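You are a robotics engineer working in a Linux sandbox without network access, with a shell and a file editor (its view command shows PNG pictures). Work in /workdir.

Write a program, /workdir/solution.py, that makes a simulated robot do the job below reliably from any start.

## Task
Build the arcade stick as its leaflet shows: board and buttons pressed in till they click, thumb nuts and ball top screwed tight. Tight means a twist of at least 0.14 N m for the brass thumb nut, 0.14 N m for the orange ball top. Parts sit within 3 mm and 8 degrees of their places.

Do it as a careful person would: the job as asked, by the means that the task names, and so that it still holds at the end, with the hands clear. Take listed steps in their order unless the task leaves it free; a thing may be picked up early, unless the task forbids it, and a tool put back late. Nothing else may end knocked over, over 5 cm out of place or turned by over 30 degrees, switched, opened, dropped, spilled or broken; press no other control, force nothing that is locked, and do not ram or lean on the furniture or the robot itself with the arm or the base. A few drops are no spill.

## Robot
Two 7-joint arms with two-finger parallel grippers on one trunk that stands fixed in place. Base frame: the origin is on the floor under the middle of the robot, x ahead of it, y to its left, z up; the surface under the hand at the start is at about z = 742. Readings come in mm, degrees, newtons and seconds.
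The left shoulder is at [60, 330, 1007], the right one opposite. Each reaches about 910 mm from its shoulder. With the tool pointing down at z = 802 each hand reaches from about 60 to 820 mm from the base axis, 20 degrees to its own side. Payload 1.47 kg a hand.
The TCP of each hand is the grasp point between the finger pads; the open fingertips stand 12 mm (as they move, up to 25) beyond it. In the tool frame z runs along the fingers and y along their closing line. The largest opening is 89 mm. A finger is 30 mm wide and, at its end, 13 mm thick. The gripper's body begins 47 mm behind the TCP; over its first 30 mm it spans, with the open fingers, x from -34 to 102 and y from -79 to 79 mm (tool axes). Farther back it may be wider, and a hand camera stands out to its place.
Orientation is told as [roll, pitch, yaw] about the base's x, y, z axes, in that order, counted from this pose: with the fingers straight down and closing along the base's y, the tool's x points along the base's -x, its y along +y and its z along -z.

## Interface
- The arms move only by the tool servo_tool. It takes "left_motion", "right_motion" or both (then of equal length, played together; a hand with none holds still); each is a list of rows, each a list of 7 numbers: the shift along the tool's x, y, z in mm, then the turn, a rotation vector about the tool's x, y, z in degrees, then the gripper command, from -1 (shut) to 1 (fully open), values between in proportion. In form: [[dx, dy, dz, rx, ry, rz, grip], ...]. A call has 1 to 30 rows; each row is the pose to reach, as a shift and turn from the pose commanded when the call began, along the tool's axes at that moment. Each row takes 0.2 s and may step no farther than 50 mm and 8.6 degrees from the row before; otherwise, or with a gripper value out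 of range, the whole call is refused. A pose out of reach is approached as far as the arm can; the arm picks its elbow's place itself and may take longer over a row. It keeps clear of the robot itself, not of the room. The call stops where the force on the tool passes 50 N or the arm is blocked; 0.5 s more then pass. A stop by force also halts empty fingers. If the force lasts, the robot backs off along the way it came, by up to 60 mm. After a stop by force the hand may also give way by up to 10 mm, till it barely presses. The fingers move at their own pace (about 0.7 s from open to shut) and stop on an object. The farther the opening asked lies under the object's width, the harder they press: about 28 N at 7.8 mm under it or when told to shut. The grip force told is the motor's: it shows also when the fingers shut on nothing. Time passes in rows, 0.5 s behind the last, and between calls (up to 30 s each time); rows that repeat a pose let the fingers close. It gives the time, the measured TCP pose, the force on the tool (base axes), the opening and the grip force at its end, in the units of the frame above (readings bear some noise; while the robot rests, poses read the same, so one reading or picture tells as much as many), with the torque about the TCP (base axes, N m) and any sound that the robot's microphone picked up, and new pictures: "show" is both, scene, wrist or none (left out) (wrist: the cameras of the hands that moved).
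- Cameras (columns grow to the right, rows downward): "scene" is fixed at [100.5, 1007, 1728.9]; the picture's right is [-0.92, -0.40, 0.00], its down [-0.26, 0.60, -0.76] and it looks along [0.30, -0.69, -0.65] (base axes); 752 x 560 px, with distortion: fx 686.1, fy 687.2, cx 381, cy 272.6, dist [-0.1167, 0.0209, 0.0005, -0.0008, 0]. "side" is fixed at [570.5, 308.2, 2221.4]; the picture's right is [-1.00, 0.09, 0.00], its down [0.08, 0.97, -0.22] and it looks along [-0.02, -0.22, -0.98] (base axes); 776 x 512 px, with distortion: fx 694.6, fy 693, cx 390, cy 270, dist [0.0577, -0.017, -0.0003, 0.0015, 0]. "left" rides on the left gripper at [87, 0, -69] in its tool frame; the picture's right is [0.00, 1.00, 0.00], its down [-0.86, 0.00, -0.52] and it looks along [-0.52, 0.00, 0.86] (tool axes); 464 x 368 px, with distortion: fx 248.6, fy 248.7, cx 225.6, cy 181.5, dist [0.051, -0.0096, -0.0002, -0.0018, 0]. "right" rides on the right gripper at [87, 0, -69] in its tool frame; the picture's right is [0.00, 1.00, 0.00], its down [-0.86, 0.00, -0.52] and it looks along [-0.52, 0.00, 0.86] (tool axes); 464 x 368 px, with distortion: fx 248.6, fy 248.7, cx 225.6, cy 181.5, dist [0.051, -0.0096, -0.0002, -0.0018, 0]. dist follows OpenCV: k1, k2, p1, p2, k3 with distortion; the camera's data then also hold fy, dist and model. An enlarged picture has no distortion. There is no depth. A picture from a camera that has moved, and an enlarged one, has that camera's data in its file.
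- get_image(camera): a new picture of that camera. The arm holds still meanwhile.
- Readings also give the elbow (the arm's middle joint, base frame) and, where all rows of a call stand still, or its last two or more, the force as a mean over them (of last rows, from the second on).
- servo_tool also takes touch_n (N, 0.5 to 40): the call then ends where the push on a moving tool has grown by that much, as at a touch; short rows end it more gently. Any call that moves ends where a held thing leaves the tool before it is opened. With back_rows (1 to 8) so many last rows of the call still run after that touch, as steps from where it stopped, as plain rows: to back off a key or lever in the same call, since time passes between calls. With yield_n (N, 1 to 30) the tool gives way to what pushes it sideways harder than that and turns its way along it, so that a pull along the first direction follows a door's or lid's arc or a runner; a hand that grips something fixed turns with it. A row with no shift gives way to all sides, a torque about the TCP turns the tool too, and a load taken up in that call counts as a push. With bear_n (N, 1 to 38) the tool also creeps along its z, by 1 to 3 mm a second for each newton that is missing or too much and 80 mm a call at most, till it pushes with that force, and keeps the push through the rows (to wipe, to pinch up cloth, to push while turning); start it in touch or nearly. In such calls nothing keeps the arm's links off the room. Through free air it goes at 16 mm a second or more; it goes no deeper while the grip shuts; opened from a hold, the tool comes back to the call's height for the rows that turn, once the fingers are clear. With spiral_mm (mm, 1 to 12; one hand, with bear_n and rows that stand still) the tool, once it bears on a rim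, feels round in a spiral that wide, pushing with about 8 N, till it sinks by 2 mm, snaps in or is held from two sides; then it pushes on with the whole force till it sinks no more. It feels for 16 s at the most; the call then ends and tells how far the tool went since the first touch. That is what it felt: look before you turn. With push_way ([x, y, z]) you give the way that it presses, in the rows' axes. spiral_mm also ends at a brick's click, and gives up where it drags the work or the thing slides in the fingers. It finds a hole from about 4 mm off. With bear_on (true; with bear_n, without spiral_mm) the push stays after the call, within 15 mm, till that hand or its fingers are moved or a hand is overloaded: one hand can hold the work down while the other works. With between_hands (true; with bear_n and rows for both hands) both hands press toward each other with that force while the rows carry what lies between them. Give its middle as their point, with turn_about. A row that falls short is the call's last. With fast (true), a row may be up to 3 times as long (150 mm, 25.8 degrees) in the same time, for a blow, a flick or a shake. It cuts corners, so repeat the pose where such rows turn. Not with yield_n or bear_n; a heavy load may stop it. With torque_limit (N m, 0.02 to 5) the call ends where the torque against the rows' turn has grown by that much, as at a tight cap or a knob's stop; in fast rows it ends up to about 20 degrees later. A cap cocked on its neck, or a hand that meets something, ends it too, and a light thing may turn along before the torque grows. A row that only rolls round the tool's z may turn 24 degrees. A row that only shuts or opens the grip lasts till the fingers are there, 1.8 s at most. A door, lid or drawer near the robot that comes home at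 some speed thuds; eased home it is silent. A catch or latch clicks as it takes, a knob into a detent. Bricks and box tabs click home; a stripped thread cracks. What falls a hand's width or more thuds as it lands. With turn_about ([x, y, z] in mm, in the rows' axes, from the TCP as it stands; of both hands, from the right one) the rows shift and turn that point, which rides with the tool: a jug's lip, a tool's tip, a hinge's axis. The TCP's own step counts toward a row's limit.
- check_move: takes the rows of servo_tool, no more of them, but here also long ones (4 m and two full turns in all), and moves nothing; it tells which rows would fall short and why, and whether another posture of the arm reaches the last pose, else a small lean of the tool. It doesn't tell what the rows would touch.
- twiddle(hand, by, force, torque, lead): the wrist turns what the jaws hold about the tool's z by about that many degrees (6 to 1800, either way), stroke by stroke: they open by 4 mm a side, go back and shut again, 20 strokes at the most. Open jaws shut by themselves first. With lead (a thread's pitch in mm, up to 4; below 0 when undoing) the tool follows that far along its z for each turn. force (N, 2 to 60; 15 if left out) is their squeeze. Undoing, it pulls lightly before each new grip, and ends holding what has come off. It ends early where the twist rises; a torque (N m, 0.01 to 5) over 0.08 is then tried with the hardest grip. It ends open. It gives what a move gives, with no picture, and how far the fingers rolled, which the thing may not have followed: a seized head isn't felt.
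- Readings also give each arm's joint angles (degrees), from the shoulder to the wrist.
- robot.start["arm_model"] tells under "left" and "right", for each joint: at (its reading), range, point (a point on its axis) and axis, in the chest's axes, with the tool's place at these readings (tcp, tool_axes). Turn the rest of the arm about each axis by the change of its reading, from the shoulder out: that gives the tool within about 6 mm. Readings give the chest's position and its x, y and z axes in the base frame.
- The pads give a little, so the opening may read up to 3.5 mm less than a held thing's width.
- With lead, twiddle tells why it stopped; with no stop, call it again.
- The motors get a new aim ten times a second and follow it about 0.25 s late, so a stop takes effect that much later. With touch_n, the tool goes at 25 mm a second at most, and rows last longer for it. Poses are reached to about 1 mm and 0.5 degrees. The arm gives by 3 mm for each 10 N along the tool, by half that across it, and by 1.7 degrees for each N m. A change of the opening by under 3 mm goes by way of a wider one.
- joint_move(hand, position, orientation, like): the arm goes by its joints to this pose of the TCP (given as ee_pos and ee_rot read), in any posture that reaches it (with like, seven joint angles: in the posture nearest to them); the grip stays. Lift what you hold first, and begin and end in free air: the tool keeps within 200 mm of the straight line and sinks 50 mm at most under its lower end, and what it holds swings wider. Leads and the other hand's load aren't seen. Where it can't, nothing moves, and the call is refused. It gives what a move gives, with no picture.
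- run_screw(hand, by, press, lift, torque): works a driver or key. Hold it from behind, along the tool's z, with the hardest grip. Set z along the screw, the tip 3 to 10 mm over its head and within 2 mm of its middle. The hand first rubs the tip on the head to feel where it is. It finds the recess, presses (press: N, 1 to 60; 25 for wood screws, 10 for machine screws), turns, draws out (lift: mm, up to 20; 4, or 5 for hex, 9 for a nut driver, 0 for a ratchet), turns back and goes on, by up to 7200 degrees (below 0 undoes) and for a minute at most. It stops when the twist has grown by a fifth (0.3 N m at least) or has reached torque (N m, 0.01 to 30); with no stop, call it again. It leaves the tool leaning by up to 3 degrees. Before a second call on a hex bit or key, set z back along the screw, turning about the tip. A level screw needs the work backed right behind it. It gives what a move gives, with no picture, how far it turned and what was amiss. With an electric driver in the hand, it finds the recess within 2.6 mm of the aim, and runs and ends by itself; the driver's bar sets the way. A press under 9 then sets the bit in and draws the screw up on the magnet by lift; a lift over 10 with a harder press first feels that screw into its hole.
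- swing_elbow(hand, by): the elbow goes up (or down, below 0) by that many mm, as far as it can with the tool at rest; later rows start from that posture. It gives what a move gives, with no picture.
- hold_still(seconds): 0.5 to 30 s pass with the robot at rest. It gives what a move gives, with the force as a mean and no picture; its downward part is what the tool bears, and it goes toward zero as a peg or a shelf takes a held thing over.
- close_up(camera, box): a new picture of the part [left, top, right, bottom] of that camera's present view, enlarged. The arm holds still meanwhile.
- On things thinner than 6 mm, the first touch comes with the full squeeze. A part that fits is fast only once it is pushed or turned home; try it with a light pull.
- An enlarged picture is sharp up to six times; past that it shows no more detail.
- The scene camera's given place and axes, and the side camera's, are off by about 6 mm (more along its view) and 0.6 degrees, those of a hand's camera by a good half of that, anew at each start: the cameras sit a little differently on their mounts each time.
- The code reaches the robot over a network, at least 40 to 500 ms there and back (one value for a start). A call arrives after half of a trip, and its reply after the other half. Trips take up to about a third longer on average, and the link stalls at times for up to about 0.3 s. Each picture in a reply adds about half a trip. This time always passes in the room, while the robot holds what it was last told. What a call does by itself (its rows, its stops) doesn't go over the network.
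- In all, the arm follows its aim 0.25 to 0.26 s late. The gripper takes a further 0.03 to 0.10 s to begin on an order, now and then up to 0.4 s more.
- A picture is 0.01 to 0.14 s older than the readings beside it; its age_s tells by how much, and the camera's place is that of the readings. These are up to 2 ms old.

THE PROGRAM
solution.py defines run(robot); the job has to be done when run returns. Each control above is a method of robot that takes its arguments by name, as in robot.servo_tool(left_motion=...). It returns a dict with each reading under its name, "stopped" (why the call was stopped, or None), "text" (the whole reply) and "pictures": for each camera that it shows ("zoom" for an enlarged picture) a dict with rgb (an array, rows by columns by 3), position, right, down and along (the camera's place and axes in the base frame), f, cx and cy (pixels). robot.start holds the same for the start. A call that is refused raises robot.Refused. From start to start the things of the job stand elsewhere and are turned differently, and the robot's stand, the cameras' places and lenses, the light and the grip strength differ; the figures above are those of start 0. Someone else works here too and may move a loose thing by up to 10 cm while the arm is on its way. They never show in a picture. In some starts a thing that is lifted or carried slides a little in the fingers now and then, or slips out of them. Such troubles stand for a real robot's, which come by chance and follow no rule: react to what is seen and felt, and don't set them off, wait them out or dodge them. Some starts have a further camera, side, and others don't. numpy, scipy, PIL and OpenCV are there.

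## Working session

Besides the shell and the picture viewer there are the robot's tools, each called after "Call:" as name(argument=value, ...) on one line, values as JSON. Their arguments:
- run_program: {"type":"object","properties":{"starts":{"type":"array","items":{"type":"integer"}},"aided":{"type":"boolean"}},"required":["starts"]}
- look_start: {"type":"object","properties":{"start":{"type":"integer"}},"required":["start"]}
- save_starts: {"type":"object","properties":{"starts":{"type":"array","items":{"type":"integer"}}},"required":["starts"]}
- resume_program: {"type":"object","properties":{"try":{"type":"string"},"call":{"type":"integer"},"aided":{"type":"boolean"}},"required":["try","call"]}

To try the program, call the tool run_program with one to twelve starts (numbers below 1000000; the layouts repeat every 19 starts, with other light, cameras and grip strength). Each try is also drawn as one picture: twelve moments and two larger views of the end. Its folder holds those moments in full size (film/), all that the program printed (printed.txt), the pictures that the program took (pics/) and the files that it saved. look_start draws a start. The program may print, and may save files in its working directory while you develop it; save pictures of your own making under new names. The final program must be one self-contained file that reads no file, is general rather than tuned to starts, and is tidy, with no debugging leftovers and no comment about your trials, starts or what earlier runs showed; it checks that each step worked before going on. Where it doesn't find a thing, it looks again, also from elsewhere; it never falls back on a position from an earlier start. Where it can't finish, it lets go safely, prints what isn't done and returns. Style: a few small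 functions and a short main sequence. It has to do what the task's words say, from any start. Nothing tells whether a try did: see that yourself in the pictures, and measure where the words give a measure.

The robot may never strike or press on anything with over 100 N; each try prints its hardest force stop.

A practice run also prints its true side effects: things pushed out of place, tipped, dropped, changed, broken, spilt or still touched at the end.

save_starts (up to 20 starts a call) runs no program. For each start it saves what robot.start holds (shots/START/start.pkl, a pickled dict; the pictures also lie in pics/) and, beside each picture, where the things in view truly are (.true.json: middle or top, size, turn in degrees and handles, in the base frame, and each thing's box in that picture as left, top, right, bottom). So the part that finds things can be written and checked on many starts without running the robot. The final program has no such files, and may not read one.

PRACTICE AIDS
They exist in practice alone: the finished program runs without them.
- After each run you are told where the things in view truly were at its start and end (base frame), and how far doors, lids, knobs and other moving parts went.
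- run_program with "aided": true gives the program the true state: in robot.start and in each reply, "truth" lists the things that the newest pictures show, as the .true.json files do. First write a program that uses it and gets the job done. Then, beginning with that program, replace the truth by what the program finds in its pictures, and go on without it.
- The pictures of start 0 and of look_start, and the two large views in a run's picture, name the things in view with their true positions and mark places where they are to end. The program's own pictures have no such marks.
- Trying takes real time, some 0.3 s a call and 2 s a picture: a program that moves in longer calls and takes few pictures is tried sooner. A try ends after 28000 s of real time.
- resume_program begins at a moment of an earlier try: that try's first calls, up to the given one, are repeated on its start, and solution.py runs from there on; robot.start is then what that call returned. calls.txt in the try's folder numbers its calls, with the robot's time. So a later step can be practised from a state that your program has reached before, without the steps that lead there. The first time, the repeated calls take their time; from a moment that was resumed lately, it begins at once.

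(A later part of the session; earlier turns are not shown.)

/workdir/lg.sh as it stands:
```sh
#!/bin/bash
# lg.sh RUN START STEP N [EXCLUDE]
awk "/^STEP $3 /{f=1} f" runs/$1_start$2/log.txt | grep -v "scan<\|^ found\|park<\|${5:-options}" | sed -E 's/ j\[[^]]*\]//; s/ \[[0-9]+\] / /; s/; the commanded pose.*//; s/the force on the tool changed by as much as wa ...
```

Call:
run_program(starts=[57,58,59,60,61,62,63,64,65,66,67,68])

```text
start 57: the program ran to its end; ended at 3081 s after 1183 calls; force stops 0; side effects: none; picture: runs/027_start57/film.png
truly, at the start (base frame, mm): arcade stick case middle [375.0, -163.0, 775.0], turned -90.0 degrees; lever unit middle [523.0, -56.0, 783.0], turned -90.0 degrees; top panel middle [380.0, 115.0, 763.0], turned -90.0 degrees; orange shaft sleeve middle [458.0, 290.0, 757.0], turned 15.0 degrees; black dust washer middle [575.0, 148.0, 763.0], turned 90.0 degrees; green encoder board middle [567.0, 62.0, 766.0], turned -90.0 degrees; brass thumb nut middle [665.0, 254.0, 748.0], turned 161.0 degrees; brass thumb nut middle [531.0, 306.0, 750.0], turned 68.0 degrees; brass thumb nut middle [400.0, 278.0, 748.0], turned -171.0 degrees; brass thumb nut middle [671.0, 324.0, 748.0], turned -62.0 degrees; red arcade button middle [719.0, -419.0, 759.0], turned 163.0 degrees; red arcade button middle [583.0, -352.0, 759.0], turned -109.0 degrees; yellow arcade button middle [598.0, -103.0, 759.0], turned 165.0 degrees; yellow arcade button middle [517.0, -363.0, 759.0], turned 47.0 degrees; green arcade button middle [555.0, -185.0, 759.0], turned 87.0 degrees; green arcade button middle [624.0, -281.0, 759.0], turned -156.0 degrees
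truly, at the end (base frame, mm): arcade stick case middle [374.0, -162.0, 775.0], turned -90.0 degrees; lever unit middle [370.0, -82.0, 790.0], turned -89.0 degrees; top panel middle [374.0, -161.0, 793.0], turned -90.0 degrees; orange shaft sleeve middle [370.0, -82.0, 806.0], turned -81.0 degrees; black dust washer middle [370.0, -83.0, 796.0], turned -30.0 degrees; green encoder board middle [382.0, -202.0, 760.0], turned -90.0 degrees; brass thumb nut middle [306.0, -44.0, 801.0], turned 27.0 degrees; brass thumb nut middle [306.0, -280.0, 801.0], turned -22.0 degrees; brass thumb nut middle [442.0, -44.0, 801.0], turned 130.0 degrees; brass thumb nut middle [442.0, -280.0, 801.0], turned 80.0 degrees; red arcade button middle [341.0, -151.0, 787.0], turned -139.0 degrees; red arcade button middle [379.0, -151.0, 787.0], turned -18.0 degrees; yellow arcade button middle [393.0, -187.0, 787.0], turned 117.0 degrees; yellow arcade button middle [355.0, -187.0, 787.0], turned 92.0 degrees; green arcade button middle [393.0, -223.0, 787.0], turned 59.0 degrees; green arcade button middle [355.0, -223.0, 787.0], turned 70.0 degrees
Looking again: no hand can get there.
Looking again: no thumb nut is in sight.
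The arcade stick is built.

start 58: the program ran to its end; ended at 2572 s after 1038 calls; force stops 0; side effects: none; picture: runs/027_start58/film.png
truly, at the start (base frame, mm): arcade stick case middle [342.0, -184.0, 775.0], turned -94.0 degrees; lever unit middle [483.0, -36.0, 783.0], turned -85.0 degrees; top panel middle [305.0, 109.0, 763.0], turned -85.0 degrees; orange shaft sleeve middle [422.0, 10.0, 757.0], turned -39.0 degrees; black dust washer middle [525.0, 148.0, 763.0], turned 90.0 degrees; green encoder board middle [517.0, 62.0, 766.0], turned -90.0 degrees; brass thumb nut middle [350.0, 315.0, 748.0], turned 138.0 degrees; brass thumb nut middle [560.0, 327.0, 748.0], turned -42.0 degrees; brass thumb nut middle [599.0, 243.0, 748.0], turned -108.0 degrees; brass thumb nut middle [511.0, -109.0, 748.0], turned 28.0 degrees; red arcade button middle [538.0, -197.0, 759.0], turned -152.0 degrees; red arcade button middle [545.0, -264.0, 759.0], turned 100.0 degrees; yellow arcade button middle [464.0, -111.0, 759.0], turned 90.0 degrees; yellow arcade button middle [450.0, -439.0, 759.0], turned 61.0 degrees; green arcade button middle [389.0, -380.0, 759.0], turned -67.0 degrees; green arcade button middle [585.0, -54.0, 759.0], turned -59.0 degrees
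truly, at the end (base frame, mm): arcade stick case middle [341.0, -184.0, 775.0], turned -94.0 degrees; lever unit middle [342.0, -103.0, 790.0], turned -3.0 degrees; top panel middle [341.0, -184.0, 793.0], turned -94.0 degrees; orange shaft sleeve middle [342.0, -103.0, 806.0], turned 78.0 degrees; black dust washer middle [343.0, -103.0, 796.0], turned -49.0 degrees; green encoder board middle [346.0, -224.0, 760.0], turned -94.0 degrees; brass thumb nut middle [265.0, -297.0, 801.0], turned 28.0 degrees; brass thumb nut middle [401.0, -306.0, 801.0], turned 104.0 degrees; brass thumb nut middle [281.0, -61.0, 801.0], turned 83.0 degrees; brass thumb nut middle [417.0, -70.0, 801.0], turned 112.0 degrees; red arcade button middle [347.0, -174.0, 787.0], turned -173.0 degrees; red arcade button middle [309.0, -171.0, 787.0], turned -160.0 degrees; yellow arcade button middle [321.0, -208.0, 787.0], turned -170.0 degrees; yellow arcade button middle [358.0, -211.0, 787.0], turned 38.0 degrees; green arcade button middle [318.0, -244.0, 787.0], turned -30.0 degrees; green arcade button middle [356.0, -247.0, 787.0], turned -122.0 degrees
The arcade stick is built.

start 59: the program ran to its end; ended at 2509 s after 1039 calls; force stops 0; side effects: none; picture: runs/027_start59/film.png
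truly, at the start (base frame, mm): arcade stick case middle [384.0, -181.0, 775.0], turned -88.0 degrees; lever unit middle [539.0, -21.0, 783.0], turned -90.0 degrees; top panel middle [358.0, 116.0, 763.0], turned -99.0 degrees; orange shaft sleeve middle [635.0, -6.0, 757.0], turned 22.0 degrees; black dust washer middle [575.0, 148.0, 763.0], turned 90.0 degrees; green encoder board middle [567.0, 62.0, 766.0], turned -90.0 degrees; brass thumb nut middle [563.0, 409.0, 748.0], turned -149.0 degrees; brass thumb nut middle [639.0, 164.0, 748.0], turned 18.0 degrees; brass thumb nut middle [652.0, 311.0, 748.0], turned -88.0 degrees; brass thumb nut middle [581.0, -119.0, 748.0], turned 37.0 degrees; red arcade button middle [607.0, -185.0, 759.0], turned 79.0 degrees; red arcade button middle [694.0, -240.0, 759.0], turned 152.0 degrees; yellow arcade button middle [517.0, -174.0, 759.0], turned 143.0 degrees; yellow arcade button middle [517.0, -336.0, 759.0], turned -93.0 degrees; green arcade button middle [418.0, -390.0, 759.0], turned 169.0 degrees; green arcade button middle [517.0, -98.0, 759.0], turned -160.0 degrees
truly, at the end (base frame, mm): arcade stick case middle [383.0, -181.0, 775.0], turned -87.0 degrees; lever unit middle [375.0, -102.0, 790.0], turned -86.0 degrees; top panel middle [383.0, -182.0, 793.0], turned -87.0 degrees; orange shaft sleeve middle [375.0, -101.0, 806.0], turned 17.0 degrees; black dust washer middle [376.0, -102.0, 796.0], turned -27.0 degrees; green encoder board middle [393.0, -221.0, 760.0], turned -86.0 degrees; brass thumb nut middle [309.0, -67.0, 801.0], turned 46.0 degrees; brass thumb nut middle [457.0, -296.0, 801.0], turned 37.0 degrees; brass thumb nut middle [321.0, -303.0, 801.0], turned 78.0 degrees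; brass thumb nut middle [445.0, -60.0, 801.0], turned 179.0 degrees; red arcade button middle [387.0, -172.0, 787.0], turned 113.0 degrees; red arcade button middle [350.0, -174.0, 787.0], turned -174.0 degrees; yellow arcade button middle [403.0, -207.0, 787.0], turned -150.0 degrees; yellow arcade button middle [365.0, -209.0, 787.0], turned -26.0 degrees; green arcade button middle [405.0, -243.0, 787.0], turned -157.0 degrees; green arcade button middle [367.0, -245.0, 787.0], turned -95.0 degrees
Looking again: the lever unit has moved.
The arcade stick is built.

start 60: the program ran to its end; ended at 3514 s after 1488 calls; force stops 0; side effects: none; picture: runs/027_start60/film.png
truly, at the start (base frame, mm): arcade stick case middle [376.0, -121.0, 775.0], turned -91.0 degrees; lever unit middle [546.0, -116.0, 783.0], turned 4.0 degrees; top panel middle [348.0, 173.0, 763.0], turned -98.0 degrees; orange shaft sleeve middle [494.0, 177.0, 765.0], turned -83.0 degrees; black dust washer middle [575.0, 248.0, 763.0], turned 90.0 degrees; green encoder board middle [567.0, 162.0, 766.0], turned -90.0 degrees; brass thumb nut middle [586.0, 384.0, 756.0], turned 150.0 degrees; brass thumb nut middle [620.0, 338.0, 748.0], turned 112.0 degrees; brass thumb nut middle [435.0, 364.0, 748.0], turned -167.0 degrees; brass thumb nut middle [631.0, 204.0, 748.0], turned -57.0 degrees; red arcade button middle [500.0, 75.0, 759.0], turned -69.0 degrees; red arcade button middle [625.0, -112.0, 759.0], turned 78.0 degrees; yellow arcade button middle [587.0, -16.0, 759.0], turned -35.0 degrees; yellow arcade button middle [442.0, -309.0, 759.0], turned -6.0 degrees; green arcade button middle [630.0, -197.0, 759.0], turned -99.0 degrees; green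 arcade button middle [679.0, -311.0, 759.0], turned 113.0 degrees
truly, at the end (base frame, mm): arcade stick case middle [375.0, -122.0, 775.0], turned -91.0 degrees; lever unit middle [373.0, -42.0, 790.0], turned 0.0 degrees; top panel middle [375.0, -122.0, 793.0], turned -92.0 degrees; orange shaft sleeve middle [373.0, -42.0, 806.0], turned -117.0 degrees; black dust washer middle [373.0, -42.0, 796.0], turned -32.0 degrees; green encoder board middle [382.0, -162.0, 760.0], turned -91.0 degrees; brass thumb nut middle [304.0, -238.0, 801.0], turned 28.0 degrees; brass thumb nut middle [440.0, -241.0, 801.0], turned -99.0 degrees; brass thumb nut middle [310.0, -2.0, 801.0], turned 70.0 degrees; brass thumb nut middle [446.0, -5.0, 801.0], turned -31.0 degrees; red arcade button middle [342.0, -111.0, 787.0], turned -10.0 degrees; red arcade button middle [380.0, -112.0, 787.0], turned 17.0 degrees; yellow arcade button middle [393.0, -149.0, 787.0], turned -65.0 degrees; yellow arcade button middle [355.0, -148.0, 787.0], turned 58.0 degrees; green arcade button middle [392.0, -185.0, 787.0], turned 3.0 degrees; green arcade button middle [354.0, -184.0, 787.0], turned 82.0 degrees
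Looking again: the board isn't where it was expected.
Looking again: the board doesn't go into its place.
The arcade stick is built.

start 61: the program ran to its end; ended at 2732 s after 1146 calls; force stops 0; side effects: none; picture: runs/027_start61/film.png
truly, at the start (base frame, mm): arcade stick case middle [465.0, -231.0, 775.0], turned -94.0 degrees; lever unit middle [635.0, -82.0, 783.0], turned -112.0 degrees; top panel middle [449.0, 94.0, 763.0], turned -90.0 degrees; orange shaft sleeve middle [518.0, 253.0, 757.0], turned 149.0 degrees; black dust washer middle [675.0, 98.0, 763.0], turned 90.0 degrees; green encoder board middle [667.0, 12.0, 766.0], turned -90.0 degrees; brass thumb nut middle [766.0, 226.0, 748.0], turned 154.0 degrees; brass thumb nut middle [744.0, 136.0, 748.0], turned -30.0 degrees; brass thumb nut middle [612.0, 294.0, 748.0], turned -157.0 degrees; brass thumb nut middle [622.0, 163.0, 756.0], turned -92.0 degrees; red arcade button middle [741.0, 31.0, 759.0], turned -81.0 degrees; red arcade button middle [826.0, -306.0, 759.0], turned 44.0 degrees; yellow arcade button middle [640.0, -267.0, 759.0], turned 49.0 degrees; yellow arcade button middle [517.0, -421.0, 759.0], turned -78.0 degrees; green arcade button middle [730.0, -401.0, 759.0], turned 11.0 degrees; green arcade button middle [656.0, -337.0, 759.0], turned 40.0 degrees
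truly, at the end (base frame, mm): arcade stick case middle [464.0, -231.0, 775.0], turned -93.0 degrees; lever unit middle [465.0, -151.0, 790.0], turned -2.0 degrees; top panel middle [464.0, -231.0, 793.0], turned -93.0 degrees; orange shaft sleeve middle [465.0, -151.0, 806.0], turned 19.0 degrees; black dust washer middle [466.0, -151.0, 796.0], turned -18.0 degrees; green encoder board middle [470.0, -271.0, 760.0], turned -92.0 degrees; brass thumb nut middle [390.0, -345.0, 801.0], turned -47.0 degrees; brass thumb nut middle [525.0, -353.0, 801.0], turned 87.0 degrees; brass thumb nut middle [539.0, -117.0, 801.0], turned 49.0 degrees; brass thumb nut middle [403.0, -109.0, 801.0], turned 170.0 degrees; red arcade button middle [470.0, -221.0, 787.0], turned -157.0 degrees; red arcade button middle [432.0, -219.0, 787.0], turned 175.0 degrees; yellow arcade button middle [482.0, -258.0, 787.0], turned 107.0 degrees; yellow arcade button middle [444.0, -256.0, 787.0], turned -48.0 degrees; green arcade button middle [442.0, -292.0, 787.0], turned 114.0 degrees; green arcade button middle [480.0, -294.0, 787.0], turned 52.0 degrees
Looking again: the red button isn't where it was expected.
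The arcade stick is built.

start 62: the program ran to its end; ended at 3264 s after 1228 calls; force stops 0; side effects: none; picture: runs/027_start62/film.png
truly, at the start (base frame, mm): arcade stick case middle [363.0, -236.0, 775.0], turned 85.0 degrees; lever unit middle [518.0, -98.0, 783.0], turned -6.0 degrees; top panel middle [382.0, 64.0, 763.0], turned -90.0 degrees; orange shaft sleeve middle [522.0, 21.0, 765.0], turned 65.0 degrees; black dust washer middle [569.0, 110.0, 763.0], turned 91.0 degrees; green encoder board middle [562.0, 24.0, 766.0], turned -89.0 degrees; brass thumb nut middle [557.0, 199.0, 756.0], turned 32.0 degrees; brass thumb nut middle [626.0, 131.0, 748.0], turned -84.0 degrees; brass thumb nut middle [689.0, 220.0, 748.0], turned -116.0 degrees; brass thumb nut middle [509.0, 118.0, 756.0], turned 93.0 degrees; red arcade button middle [709.0, -367.0, 759.0], turned -57.0 degrees; red arcade button middle [633.0, -507.0, 759.0], turned 13.0 degrees; yellow arcade button middle [561.0, -179.0, 759.0], turned 85.0 degrees; yellow arcade button middle [606.0, -437.0, 759.0], turned -112.0 degrees; green arcade button middle [540.0, -404.0, 759.0], turned 83.0 degrees; green arcade button middle [632.0, -170.0, 759.0], turned 98.0 degrees
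truly, at the end (base frame, mm): arcade stick case middle [362.0, -236.0, 775.0], turned 85.0 degrees; lever unit middle [359.0, -316.0, 790.0], turned -4.0 degrees; top panel middle [361.0, -235.0, 793.0], turned 85.0 degrees; orange shaft sleeve middle [359.0, -315.0, 806.0], turned 71.0 degrees; black dust washer middle [358.0, -315.0, 796.0], turned -33.0 degrees; green encoder board middle [358.0, -195.0, 760.0], turned 84.0 degrees; brass thumb nut middle [419.0, -359.0, 801.0], turned -97.0 degrees; brass thumb nut middle [283.0, -347.0, 801.0], turned -153.0 degrees; brass thumb nut middle [305.0, -112.0, 801.0], turned 178.0 degrees; brass thumb nut middle [440.0, -124.0, 801.0], turned -36.0 degrees; red arcade button middle [393.0, -248.0, 787.0], turned 59.0 degrees; red arcade button middle [356.0, -245.0, 787.0], turned 81.0 degrees; yellow arcade button middle [345.0, -208.0, 787.0], turned -115.0 degrees; yellow arcade button middle [383.0, -211.0, 787.0], turned -105.0 degrees; green arcade button middle [348.0, -172.0, 787.0], turned 166.0 degrees; green arcade button middle [386.0, -175.0, 787.0], turned 109.0 degrees
Looking again: no hand can get there.
Looking again: the blue button has moved.
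The arcade stick is built.

start 63: the program ran to its end; ended at 3281 s after 1273 calls; force stops 0; side effects: none; picture: runs/027_start63/film.png
truly, at the start (base frame, mm): arcade stick case middle [424.0, -134.0, 775.0], turned -93.0 degrees; lever unit middle [664.0, -39.0, 783.0], turned -85.0 degrees; top panel middle [419.0, 203.0, 763.0], turned -85.0 degrees; orange shaft sleeve middle [621.0, 244.0, 765.0], turned 177.0 degrees; black dust washer middle [625.0, 198.0, 763.0], turned 90.0 degrees; green encoder board middle [617.0, 112.0, 766.0], turned -90.0 degrees; brass thumb nut middle [614.0, 282.0, 756.0], turned 17.0 degrees; brass thumb nut middle [702.0, 197.0, 748.0], turned -22.0 degrees; brass thumb nut middle [726.0, 292.0, 748.0], turned 174.0 degrees; brass thumb nut middle [636.0, 381.0, 748.0], turned -127.0 degrees; red arcade button middle [655.0, -119.0, 759.0], turned -171.0 degrees; red arcade button middle [707.0, -191.0, 759.0], turned -101.0 degrees; yellow arcade button middle [571.0, -33.0, 759.0], turned -179.0 degrees; yellow arcade button middle [569.0, -223.0, 759.0], turned 36.0 degrees; green arcade button middle [730.0, -295.0, 759.0], turned 117.0 degrees; green arcade button middle [556.0, -294.0, 759.0], turned -103.0 degrees
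truly, at the end (base frame, mm): arcade stick case middle [422.0, -134.0, 775.0], turned -92.0 degrees; lever unit middle [421.0, -54.0, 790.0], turned 179.0 degrees; top panel middle [422.0, -135.0, 793.0], turned -92.0 degrees; orange shaft sleeve middle [421.0, -54.0, 806.0], turned 145.0 degrees; black dust washer middle [421.0, -54.0, 796.0], turned -22.0 degrees; green encoder board middle [429.0, -175.0, 760.0], turned -92.0 degrees; brass thumb nut middle [486.0, -255.0, 801.0], turned -43.0 degrees; brass thumb nut middle [359.0, -14.0, 801.0], turned 156.0 degrees; brass thumb nut middle [350.0, -250.0, 801.0], turned -35.0 degrees; brass thumb nut middle [495.0, -19.0, 801.0], turned 85.0 degrees; red arcade button middle [427.0, -125.0, 787.0], turned 156.0 degrees; red arcade button middle [389.0, -124.0, 787.0], turned -179.0 degrees; yellow arcade button middle [402.0, -160.0, 787.0], turned -121.0 degrees; yellow arcade button middle [440.0, -161.0, 787.0], turned 108.0 degrees; green arcade button middle [401.0, -196.0, 787.0], turned -125.0 degrees; green arcade button middle [439.0, -197.0, 787.0], turned -85.0 degrees
Looking again: the board has moved.
Looking again: the board has moved.
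The arcade stick is built.

start 64: the program ran to its end; ended at 2989 s after 1234 calls; force stops 0; side effects: none; picture: runs/027_start64/film.png
truly, at the start (base frame, mm): arcade stick case middle [375.0, -125.0, 775.0], turned -87.0 degrees; lever unit middle [518.0, 22.0, 783.0], turned 104.0 degrees; top panel middle [385.0, 194.0, 763.0], turned -90.0 degrees; orange shaft sleeve middle [714.0, 293.0, 757.0], turned -4.0 degrees; black dust washer middle [575.0, 198.0, 763.0], turned 90.0 degrees; green encoder board middle [567.0, 112.0, 766.0], turned -90.0 degrees; brass thumb nut middle [444.0, 373.0, 748.0], turned -71.0 degrees; brass thumb nut middle [614.0, 375.0, 748.0], turned 98.0 degrees; brass thumb nut middle [650.0, 288.0, 748.0], turned 36.0 degrees; brass thumb nut middle [559.0, -48.0, 748.0], turned 118.0 degrees; red arcade button middle [573.0, -249.0, 759.0], turned 99.0 degrees; red arcade button middle [628.0, -34.0, 759.0], turned -147.0 degrees; yellow arcade button middle [635.0, -165.0, 759.0], turned -24.0 degrees; yellow arcade button middle [585.0, -363.0, 759.0], turned 119.0 degrees; green arcade button middle [492.0, -298.0, 759.0], turned -47.0 degrees; green arcade button middle [579.0, -112.0, 759.0], turned 172.0 degrees
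truly, at the end (base frame, mm): arcade stick case middle [374.0, -125.0, 775.0], turned -87.0 degrees; lever unit middle [366.0, -45.0, 790.0], turned 94.0 degrees; top panel middle [373.0, -126.0, 793.0], turned -87.0 degrees; orange shaft sleeve middle [366.0, -46.0, 806.0], turned 154.0 degrees; black dust washer middle [367.0, -46.0, 796.0], turned -27.0 degrees; green encoder board middle [384.0, -165.0, 760.0], turned -87.0 degrees; brass thumb nut middle [436.0, -4.0, 801.0], turned 124.0 degrees; brass thumb nut middle [311.0, -246.0, 801.0], turned 43.0 degrees; brass thumb nut middle [447.0, -240.0, 801.0], turned -8.0 degrees; brass thumb nut middle [300.0, -11.0, 801.0], turned 73.0 degrees; red arcade button middle [378.0, -115.0, 787.0], turned -108.0 degrees; red arcade button middle [340.0, -117.0, 787.0], turned 155.0 degrees; yellow arcade button middle [394.0, -151.0, 787.0], turned -83.0 degrees; yellow arcade button middle [356.0, -153.0, 787.0], turned -136.0 degrees; green arcade button middle [395.0, -187.0, 787.0], turned -26.0 degrees; green arcade button middle [357.0, -188.0, 787.0], turned -50.0 degrees
Looking again: the left hand didn't get there: out of reach.
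Looking again: no dust washer is in sight.
The arcade stick is built.

start 65: the program ran to its end; ended at 2714 s after 1082 calls; force stops 0; side effects: none; picture: runs/027_start65/film.png
truly, at the start (base frame, mm): arcade stick case middle [407.0, -296.0, 775.0], turned -89.0 degrees; lever unit middle [592.0, -121.0, 783.0], turned -86.0 degrees; top panel middle [421.0, 9.0, 763.0], turned -88.0 degrees; orange shaft sleeve middle [629.0, 260.0, 757.0], turned 127.0 degrees; black dust washer middle [625.0, 48.0, 763.0], turned 90.0 degrees; green encoder board middle [617.0, -38.0, 766.0], turned -90.0 degrees; brass thumb nut middle [648.0, 108.0, 756.0], turned 30.0 degrees; brass thumb nut middle [502.0, 184.0, 748.0], turned 71.0 degrees; brass thumb nut middle [755.0, 157.0, 748.0], turned 46.0 degrees; brass thumb nut middle [510.0, 235.0, 748.0], turned 66.0 degrees; red arcade button middle [576.0, -314.0, 759.0], turned 136.0 degrees; red arcade button middle [402.0, -508.0, 759.0], turned 81.0 degrees; yellow arcade button middle [676.0, -362.0, 759.0], turned 92.0 degrees; yellow arcade button middle [715.0, -433.0, 759.0], turned 144.0 degrees; green arcade button middle [563.0, -497.0, 759.0], turned 165.0 degrees; green arcade button middle [586.0, -225.0, 759.0], turned -153.0 degrees
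truly, at the end (base frame, mm): arcade stick case middle [407.0, -296.0, 775.0], turned -89.0 degrees; lever unit middle [401.0, -216.0, 790.0], turned -88.0 degrees; top panel middle [407.0, -296.0, 793.0], turned -88.0 degrees; orange shaft sleeve middle [401.0, -216.0, 806.0], turned 112.0 degrees; black dust washer middle [401.0, -216.0, 796.0], turned -43.0 degrees; green encoder board middle [416.0, -336.0, 760.0], turned -88.0 degrees; brass thumb nut middle [478.0, -412.0, 801.0], turned -53.0 degrees; brass thumb nut middle [472.0, -176.0, 801.0], turned -4.0 degrees; brass thumb nut middle [342.0, -416.0, 801.0], turned -106.0 degrees; brass thumb nut middle [336.0, -180.0, 801.0], turned -98.0 degrees; red arcade button middle [411.0, -286.0, 787.0], turned -177.0 degrees; red arcade button middle [373.0, -287.0, 787.0], turned 156.0 degrees; yellow arcade button middle [426.0, -322.0, 787.0], turned 176.0 degrees; yellow arcade button middle [388.0, -323.0, 787.0], turned -92.0 degrees; green arcade button middle [389.0, -359.0, 787.0], turned -146.0 degrees; green arcade button middle [427.0, -358.0, 787.0], turned -108.0 degrees
Looking again: the green button isn't where it was expected.
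The arcade stick is built.

start 66: the program ran to its end; ended at 3348 s after 1338 calls; force stops 0; side effects: none; picture: runs/027_start66/film.png
truly, at the start (base frame, mm): arcade stick case middle [422.0, -324.0, 775.0], turned -86.0 degrees; lever unit middle [697.0, -446.0, 783.0], turned -92.0 degrees; top panel middle [404.0, -36.0, 763.0], turned -86.0 degrees; orange shaft sleeve middle [736.0, 132.0, 757.0], turned 59.0 degrees; black dust washer middle [622.0, 51.0, 763.0], turned 91.0 degrees; green encoder board middle [615.0, -35.0, 766.0], turned -89.0 degrees; brass thumb nut middle [558.0, 143.0, 756.0], turned 46.0 degrees; brass thumb nut middle [796.0, 218.0, 748.0], turned -20.0 degrees; brass thumb nut middle [700.0, 12.0, 748.0], turned -30.0 degrees; brass thumb nut middle [729.0, 233.0, 748.0], turned -28.0 degrees; red arcade button middle [586.0, -267.0, 759.0], turned 5.0 degrees; red arcade button middle [640.0, -535.0, 759.0], turned 3.0 degrees; yellow arcade button middle [557.0, -201.0, 759.0], turned -84.0 degrees; yellow arcade button middle [617.0, -417.0, 759.0], turned 18.0 degrees; green arcade button middle [589.0, -334.0, 759.0], turned 28.0 degrees; green arcade button middle [698.0, -299.0, 759.0], turned 164.0 degrees
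truly, at the end (base frame, mm): arcade stick case middle [420.0, -325.0, 775.0], turned -86.0 degrees; lever unit middle [411.0, -245.0, 790.0], turned 5.0 degrees; top panel middle [419.0, -326.0, 793.0], turned -86.0 degrees; orange shaft sleeve middle [410.0, -245.0, 806.0], turned -26.0 degrees; black dust washer middle [411.0, -245.0, 796.0], turned -11.0 degrees; green encoder board middle [430.0, -364.0, 760.0], turned -86.0 degrees; brass thumb nut middle [480.0, -203.0, 801.0], turned -28.0 degrees; brass thumb nut middle [360.0, -447.0, 801.0], turned 137.0 degrees; brass thumb nut middle [344.0, -212.0, 801.0], turned -106.0 degrees; brass thumb nut middle [495.0, -438.0, 801.0], turned 128.0 degrees; red arcade button middle [424.0, -315.0, 787.0], turned 27.0 degrees; red arcade button middle [386.0, -318.0, 787.0], turned 68.0 degrees; yellow arcade button middle [440.0, -350.0, 787.0], turned -51.0 degrees; yellow arcade button middle [402.0, -353.0, 787.0], turned 95.0 degrees; green arcade button middle [442.0, -386.0, 787.0], turned 72.0 degrees; green arcade button middle [404.0, -389.0, 787.0], turned 153.0 degrees
Looking again: the left hand didn't get there: stopped in row 14 (left hand): the held thing left the tool; the commanded pose is now the measured one.
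Looking again: no thumb nut is in sight.
Looking again: the right hand didn't get there: stopped in row 10 (right hand): the held thing left the tool; the commanded pose is now the measured one.
The arcade stick is built.

start 67: the program ran to its end; ended at 2463 s after 1023 calls; force stops 0; side effects: none; picture: runs/027_start67/film.png
truly, at the start (base frame, mm): arcade stick case middle [323.0, -187.0, 775.0], turned -92.0 degrees; lever unit middle [459.0, -81.0, 783.0], turned 177.0 degrees; top panel middle [309.0, 119.0, 763.0], turned -92.0 degrees; orange shaft sleeve middle [426.0, 57.0, 757.0], turned -7.0 degrees; black dust washer middle [552.0, 120.0, 763.0], turned 89.0 degrees; green encoder board middle [543.0, 35.0, 766.0], turned -91.0 degrees; brass thumb nut middle [523.0, 346.0, 748.0], turned 129.0 degrees; brass thumb nut middle [481.0, 275.0, 752.0], turned 147.0 degrees; brass thumb nut middle [546.0, 157.0, 756.0], turned 127.0 degrees; brass thumb nut middle [370.0, 340.0, 748.0], turned 156.0 degrees; red arcade button middle [511.0, -164.0, 759.0], turned -100.0 degrees; red arcade button middle [457.0, -175.0, 759.0], turned 176.0 degrees; yellow arcade button middle [280.0, -373.0, 759.0], turned -137.0 degrees; yellow arcade button middle [358.0, -409.0, 759.0], turned 6.0 degrees; green arcade button middle [492.0, -259.0, 759.0], turned -57.0 degrees; green arcade button middle [544.0, -101.0, 759.0], turned 73.0 degrees
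truly, at the end (base frame, mm): arcade stick case middle [322.0, -187.0, 775.0], turned -92.0 degrees; lever unit middle [321.0, -107.0, 790.0], turned -91.0 degrees; top panel middle [322.0, -187.0, 793.0], turned -92.0 degrees; orange shaft sleeve middle [321.0, -107.0, 806.0], turned 82.0 degrees; black dust washer middle [321.0, -107.0, 796.0], turned -33.0 degrees; green encoder board middle [329.0, -227.0, 760.0], turned -92.0 degrees; brass thumb nut middle [394.0, -71.0, 801.0], turned -11.0 degrees; brass thumb nut middle [251.0, -303.0, 801.0], turned -169.0 degrees; brass thumb nut middle [387.0, -307.0, 801.0], turned 64.0 degrees; brass thumb nut middle [258.0, -67.0, 801.0], turned 17.0 degrees; red arcade button middle [327.0, -177.0, 787.0], turned -129.0 degrees; red arcade button middle [289.0, -176.0, 787.0], turned -110.0 degrees; yellow arcade button middle [302.0, -213.0, 787.0], turned -94.0 degrees; yellow arcade button middle [340.0, -214.0, 787.0], turned 93.0 degrees; green arcade button middle [339.0, -250.0, 787.0], turned 0.0 degrees; green arcade button middle [301.0, -249.0, 787.0], turned 10.0 degrees
Looking again: the lever unit has moved.
The arcade stick is built.

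start 68: the program ran to its end; ended at 2867 s after 1124 calls; force stops 0; side effects: none; picture: runs/027_start68/film.png
truly, at the start (base frame, mm): arcade stick case middle [320.0, -284.0, 775.0], turned -93.0 degrees; lever unit middle [467.0, -126.0, 783.0], turned -7.0 degrees; top panel middle [299.0, 7.0, 763.0], turned -95.0 degrees; orange shaft sleeve middle [564.0, -134.0, 757.0], turned 118.0 degrees; black dust washer middle [525.0, 48.0, 763.0], turned 90.0 degrees; green encoder board middle [517.0, -38.0, 766.0], turned -90.0 degrees; brass thumb nut middle [592.0, 202.0, 748.0], turned 7.0 degrees; brass thumb nut middle [452.0, 206.0, 753.0], turned -2.0 degrees; brass thumb nut middle [591.0, 274.0, 748.0], turned 175.0 degrees; brass thumb nut middle [520.0, 238.0, 748.0], turned -50.0 degrees; red arcade button middle [531.0, -252.0, 759.0], turned 78.0 degrees; red arcade button middle [474.0, -315.0, 759.0], turned -130.0 degrees; yellow arcade button middle [545.0, -188.0, 759.0], turned 21.0 degrees; yellow arcade button middle [538.0, -511.0, 759.0], turned 85.0 degrees; green arcade button middle [374.0, -497.0, 759.0], turned -151.0 degrees; green arcade button middle [633.0, -448.0, 759.0], turned 111.0 degrees
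truly, at the end (base frame, mm): arcade stick case middle [319.0, -284.0, 775.0], turned -93.0 degrees; lever unit middle [319.0, -204.0, 790.0], turned -2.0 degrees; top panel middle [319.0, -284.0, 793.0], turned -93.0 degrees; orange shaft sleeve middle [319.0, -204.0, 806.0], turned 76.0 degrees; black dust washer middle [319.0, -204.0, 796.0], turned 117.0 degrees; green encoder board middle [325.0, -324.0, 760.0], turned -93.0 degrees; brass thumb nut middle [393.0, -170.0, 801.0], turned -73.0 degrees; brass thumb nut middle [245.0, -398.0, 801.0], turned -65.0 degrees; brass thumb nut middle [258.0, -162.0, 801.0], turned 80.0 degrees; brass thumb nut middle [380.0, -406.0, 801.0], turned 99.0 degrees; red arcade button middle [287.0, -273.0, 787.0], turned -138.0 degrees; red arcade button middle [325.0, -275.0, 787.0], turned -72.0 degrees; yellow arcade button middle [337.0, -311.0, 787.0], turned 20.0 degrees; yellow arcade button middle [299.0, -309.0, 787.0], turned 78.0 degrees; green arcade button middle [335.0, -347.0, 787.0], turned -99.0 degrees; green arcade button middle [297.0, -345.0, 787.0], turned -148.0 degrees
The arcade stick is built.
```

```bash
cd /workdir && python3 sm.py 027 | cut -c1-420; ls runs/027_start57/ | grep -v "^k"; ls runs/027_start57/film; cat sheet.py
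```

```text
57 pre: 0l: 1b:+ 2t:S 3t:(1080)(1080)(21T)(29T) 4t:(1090)(1080)(11T)(2T) 5t:!D 5t:(1240)(929T)(180)(266T)(180)(2T)(180)(2T)(180)(61T)(180)(94T)(180)(0T)(180)(13T)(2T) 6t:!!!! 6t:(1260)(914T)(2T) 7r:*[lower<touch] 8r:D*[lower<touch] 9y:*[lower<touch] 10y:*[lower<touch] 11g:*[lower<touch] 12g:*[lower<touch] 13b:*[lower<touch] 14b:*[lower<touch] 15w:*[lower<touch] 16w:*[lower<touch] 17s: 18d: 19b:(1050)(342T)(2T)
58 pre: 0l:S 1b:+S 2t: 3t:(1060)(1080)(42T)(2T) 4t:(1090)(1070)(22T)(2T) 5t:D(1110)(1080)(2T)(2T) 6t:(1070)(1020)(89T)(1T) 7r:*[lower<touch] 8r:*[lower<touch] 9y:*[lower<touch] 10y:*[lower<touch] 11g:*[lower<touch] 12g:*[lower<touch] 13b:D*[lower<touch] 14b:*[lower<touch] 15w:*[lower<touch] 16w:*[lower<touch] 17s:S 18d:RRR 19b:(1080)(312T)(2T)
59 pre: 0l:! 0l: 1b:+ 2t: 3t:(1060)(1090)(21T)(60T) 4t:(1260)(929T)(180)(2T)(87T) 5t:DS(1060)(1080)(362T)(161T) 6t:(1090)(1090)(12T)(2T) 7r:*[lower<touch] 8r:D*[lower<touch] 9y:*[lower<touch] 10y:*[lower<touch] 11g:*[lower<touch] 12g:*[lower<touch] 13b:*[lower<touch] 14b:*[lower<touch] 15w:*[lower<touch] 16w:*[lower<touch] 17s:DS 18d: 19b:(1050)(342T)(2T)
60 pre: 0l: 1b:D! 1b:!D+<pop>DDDDDDD! 1b:DD+ 2t: 3t:D(1080)(1080)(11T)(1T) 4t:S(1090)(1060)(41T)(2T) 5t:(1110)(1060)(42T)(2T) 6t:(1070)(1080)(21T)(2T) 7r:*[lower<touch] 8r:*[lower<touch] 9y:*[lower<touch] 10y:*[lower<touch] 11g:*[lower<touch] 12g:*[lower<touch] 13b:*[lower<touch] 14b:*[lower<touch] 15w:*[lower<touch] 16w:*[lower<touch] 17s:S 18d: 19b:[lower<take]D(1060)(364T)(2T)
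61 pre: 0l:S 1b:+ 2t: 3t:(1070)(1080)(21T)(2T) 4t:(1260)(904T)(2T) 5t:DS(1070)(1080)(11T)(8T) 6t:[lower<take]DS(1110)(1080)(1T)(2T) 7r:D! 7r:!*[lower<touch] 8r:D*[lower<touch] 9y:*[lower<touch] 10y:*[lower<touch] 11g:*[lower<touch] 12g:*[lower<touch] 13b:*[lower<touch] 14b:*[lower<touch] 15w:*[lower<touch] 16w:*[lower<touch] 17s:S 18d: 19b:(1070)(365T)(2T)
62 pre: 0l: 1b:*[lower<touch] 2t:JJJ!D 2t: 3t:(1080)(1050)(31T)(2T) 4t:D(1110)(1032T)(1T) 5t:(1080)(1080)(12T)(2T) 6t:(1070)(1080)(48T)(1T) 7r:*[lower<touch] 8r:*[lower<touch] 9y:*[lower<touch] 10y:*[lower<touch] 11g:*[lower<touch] 12g:D*[lower<touch] 13b:*[lower<touch] 14b:! 14b:!*[lower<touch] 15w:*[lower<touch] 16w:*[lower<touch] 17s: 18d:RRRRR 19b:(1120)(302T)(2T)
63 pre: 0l: 1b:+[lower<take]<pop>D! 1b:! 1b:D+<pop>DDDD+ 2t: 3t:(1080)(1080)(11T)(2T) 4t:(1080)(1090)(11T)(2T) 5t:(1060)(1080)(37T)(1T) 6t:(1110)(1080)(2T)(2T) 7r:*[lower<touch] 8r:D*[lower<touch] 9y:*[lower<touch] 10y:*[lower<touch] 11g:*[lower<touch] 12g:*[lower<touch] 13b:*[lower<touch] 14b:*[lower<touch] 15w:*[lower<touch] 16w:*[lower<touch] 17s: 18d: 19b:(1080)(312T)(2T)
64 pre: 0l:S 1b:+<pop>DD!JJJ 1b:D+ 2t: 3t:(1080)(1080)(38T)(2T) 4t:(1050)(1080)(76T)(2T) 5t:D(1060)(1080)(47T)(2T) 6t:D(1110)(1070)(2T)(89T) 7r:*[lower<touch] 8r:*[lower<touch] 9y:*[lower<touch] 10y:*[lower<touch] 11g:*[lower<touch] 12g:*[lower<touch] 13b:*[lower<touch] 14b:*[lower<touch] 15w:D*[lower<touch] 16w:*[lower<touch] 17s:DS 18d:!!!! 18d: 19b:(1050)(342T)(2T)
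65 pre: 0l: 1b:+ 2t: 3t:(1060)(1080)(45T)(2T) 4t:(1080)(1080)(21T)(1T) 5t:D(1060)(1080)(47T)(1T) 6t:[lower<take]D(1110)(1032T)(1T) 7r:*[lower<touch] 8r:*[lower<touch] 9y:*[lower<touch] 10y:*[lower<touch] 11g:*[lower<touch] 12g:! 12g:!*[lower<touch] 13b:*[lower<touch] 14b:*[lower<touch] 15w:*[lower<touch] 16w:*[lower<touch] 17s:S 18d:R 19b:[lower<take]D(1110)(312T)(2T)
66 pre: 0l:![lower<take]S 1b:+ 2t: 3t:(1060)(1080)(42T)(2T) 4t:[lower<take]<thud>[travel<go_to]! 4t:![lower<take]DD(1110)(1031T)(1T) 5t:!!!! 5t:D(1070)(1080)(22T)(2T) 6t:D(1110)(1040T)(1T) 7r:[travel<go_to]! 7r:!*[lower<touch] 8r:!D*[lower<touch] 9y:*[lower<touch] 10y:*[lower<touch] 11g:*[lower<touch] 12g:D*[lower<touch] 13b:*[lower<touch] 14b:*[lower<touch] 15w:*[lower<touch] 16w:*[lower<touch] 17s:S 18d: 19b:(1110)
67 pre: 0l:! 0l: 1b:+ 2t: 3t:(1080)(1080)(11T)(1T) 4t:(1270)(929T)(2T) 5t:(1110)(1032T)(2T) 6t:D(1060)(1090)(31T)(1T) 7r:*[lower<touch] 8r:*[lower<touch] 9y:*[lower<touch] 10y:*[lower<touch] 11g:*[lower<touch] 12g:*[lower<touch] 13b:*[lower<touch] 14b:*[lower<touch] 15w:*[lower<touch] 16w:*[lower<touch] 17s: 18d: 19b:(1050)(343T)(3T)
68 pre: 0l: 1b:DDDS*[lower<touch] 2t: 3t:S(1070)(1080)(42T)(2T) 4t:(1080)(1090)(22T)(1T) 5t:D(1110)(1031T)(1T) 6t:DDD(1090)(1091T)(2T) 7r:*[lower<touch] 8r:*[lower<touch] 9y:*[lower<touch] 10y:*[lower<touch] 11g:*[lower<touch] 12g:*[lower<touch] 13b:*[lower<touch] 14b:*[lower<touch] 15w:*[lower<touch] 16w:*[lower<touch] 17s:S 18d: 19b:(1121)(301T)(2T)
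calls.txt
film
film.png
log.txt
pics
printed.txt
solution.py
00_0s.png
01_52s.png
02_104s.png
03_227s.png
04_353s.png
05_628s.png
06_979s.png
07_1264s.png
08_1601s.png
09_2132s.png
10_2626s.png
11_3081s.png
import sys,cv2,numpy as np,os
# sheet.py WIDTH SCALE files... : packs pictures in rows, with names
W,sc=int(sys.argv[1]),float(sys.argv[2]); rows=[[]]
for f in sys.argv[3:]:
    im=cv2.imread(f); im=cv2.resize(im,None,fx=sc,fy=sc,interpolation=cv2.INTER_AREA)[:,:W].copy()
    t=f.split('start')[-1][:-4]; cv2.putText(im,t,(2,12),0,0.45,(0,0,0),3); cv2.putText(im,t,(2,12),0,0.45,(255,255,255),1)
    if sum(i.shape[1] for i in rows[-1])+im.shape[1]>W: rows.append([])
    rows[-1].append(im)
out=[]
for r in rows:
    h=max(i.shape[0] for i in r); r=np.hstack([np.pad(i,((0,h-i.shape[0]),(0,0),(0,0))) for i in r]); out.append(np.pad(r,((0,2),(0,W-r.shape[1]),(0,0))))
cv2.imwrite('/workdir/v/a.png',np.vstack(out))
```

```bash
cd /workdir && python3 sheet.py 1860 0.62 $(for s in 57 58 59 60 61 62 63 64 65 66 67 68; do ls runs/027_start$s/k*_id_ball.jpg | tail -1; done); ./lg.sh 027 66 19 80 | tail -32
```

```text
      free q 0.92 [471.32, 151.97, 772.98] yaw 74.9 tilt 0.0 moved [-0.14, -0.31, 0.28]
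    t3173 l travel [408.7, -245.5, 875.3] [0.2, -0.1, 34.2] F[0.2, -0.9, -0.9] o34.7 
  k181_follow_case_top q 0.55 [419.17, -325.66, 792.0] yaw -86.3 tilt 0.0 moved [-0.02, -0.05, 0.0] in case [0.1, -0.0, 50.0]
  k182_check_grasp_ball q 0.80 [409.16, -244.94, 843.4] yaw 33.7 tilt 0.3 moved [-0.04, -0.05, 0.0] in case [-81.2, -4.8, 101.4]
      free q 0.85 [408.88, -245.14, 843.79] yaw 33.7 tilt 0.3 moved [-0.32, -0.25, 0.39]
    t3176 l settle<insert<advance [411.7, -246.3, 867.3] [-0.1, 0.3, 34.2] F[-0.3, 0.2, 0.0] o34.7 
    t3178 l settle<insert<advance [411.5, -246.3, 867.2] [0.2, -0.1, 34.2] F[0.0, -0.3, 0.0] o34.7 
    t3179 l lower<feel_in [411.3, -246.5, 861.5] [0.3, -0.1, 34.1] F[-0.3, 0.2, -0.8] o34.7 stopped in row 5 (left hand): TOUCH
    t3181 l lower<feel_in [411.0, -247.0, 857.5] [0.2, 0.0, 34.2] F[-1.4, 0.9, 2.7] o34.7 
    t3182 l work_fingers<let_go<release<insert [411.3, -246.4, 856.1] [0.2, 0.0, 34.2] F[0.1, -0.6, -0.1] o45.0 
    t3184 l let_go<release<insert [411.9, -246.4, 881.4] [0.2, 0.0, 34.2] F[0.9, 0.7, -0.5] o44.9 
  k183_follow_case_top q 0.57 [419.11, -325.55, 792.0] yaw -86.2 tilt 0.0 moved [-0.05, 0.11, 0.0] in case [-0.1, -0.0, 50.0]
    t3197 r travel [391.5, -203.5, 988.5] [0.2, 0.0, -60.0] F[-0.3, 0.1, -0.1] o88.8 
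    t3202 r travel [441.5, -210.2, 987.8] [-0.1, -0.3, -119.9] F[0.5, 0.1, -0.7] o88.8 
  k184_id_ball q 0.89 [411.25, -245.77, 825.89] yaw 33.6 tilt 0.0 moved [-0.48, -0.1, -0.41] in case [-80.1, -2.6, 83.9]
    t3206 r travel [410.8, -246.6, 895.2] [0.1, 0.2, -156.7] F[-0.4, 0.0, 0.2] o88.8 
    t3208 r settle<screw<fasten [411.6, -245.8, 895.3] [-0.2, -0.1, -156.3] F[0.1, -0.3, 0.1] o47.1 
    t3211 r lower<screw<fasten [411.4, -244.6, 858.2] [-0.2, -0.1, -156.3] F[-0.1, 0.7, -0.6] o47.1 
    t3212 r work_fingers<screw<fasten [411.6, -244.8, 858.4] [-0.2, -0.1, -156.3] F[0.6, 0.0, 0.3] o34.3 
    t3214 r bear<screw<fasten [411.8, -244.8, 858.4] [-0.2, -0.1, -156.3] F[-1.0, -0.6, 2.4] o34.3 
    t3278 r twiddle<tighten<screw<fasten [409.8, -244.5, 855.4] [-0.2, -0.2, -6.9] F[-0.1, -1.3, -0.5] o50.9 fingers rolled: 1110.0 | strokes: 7
    t3314 r twiddle<tighten<screw<fasten [410.5, -245.0, 854.9] [-0.6, -0.2, 80.1] F[0.4, 0.1, 0.1] o50.9 fingers rolled: 312.0 | strokes: 4 | stopped: the twist at the w
    t3326 r twiddle<tighten<screw<fasten [410.5, -245.2, 854.9] [-0.7, -0.2, 71.2] F[-0.1, 1.0, 0.0] o50.9 fingers rolled: 2.0 | strokes: 2 | stopped: the twist at the wr
    t3328 r work_fingers<let_go<screw<fasten [410.5, -245.2, 854.9] [-0.7, -0.2, 71.2] F[0.2, -0.1, 0.3] o60.7 
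    t3330 r let_go<screw<fasten [409.7, -245.3, 879.9] [-0.8, -0.2, 71.2] F[-0.4, -0.3, 0.0] o60.7 
  k185_follow_case_top q 0.66 [419.3, -325.67, 792.0] yaw -86.2 tilt 0.0 moved [1.74, -0.59, -0.0] in case [0.7, 1.7, 50.0]
    t3336 r travel [415.4, -216.2, 953.8] [-0.2, 0.1, -156.1] F[-0.1, -0.5, 0.3] o88.6 
    t3339 r travel [417.2, -200.8, 984.0] [-0.2, -0.1, -89.8] F[0.1, 0.1, 0.2] o88.6 
    t3343 r travel [453.1, -228.2, 984.8] [-0.4, -0.1, -150.3] F[-0.1, -0.5, -0.5] o88.6 
  k186_id_ball q 0.93 [410.8, -245.39, 821.53] yaw -86.2 tilt 0.0 moved [-0.89, 0.31, -0.77] in case [-80.7, -3.1, 79.5]
DONE ball top case [419.3, -325.67, 742.0] yaw -86.2 tilt 0.0
END t3348 cpu 399
```

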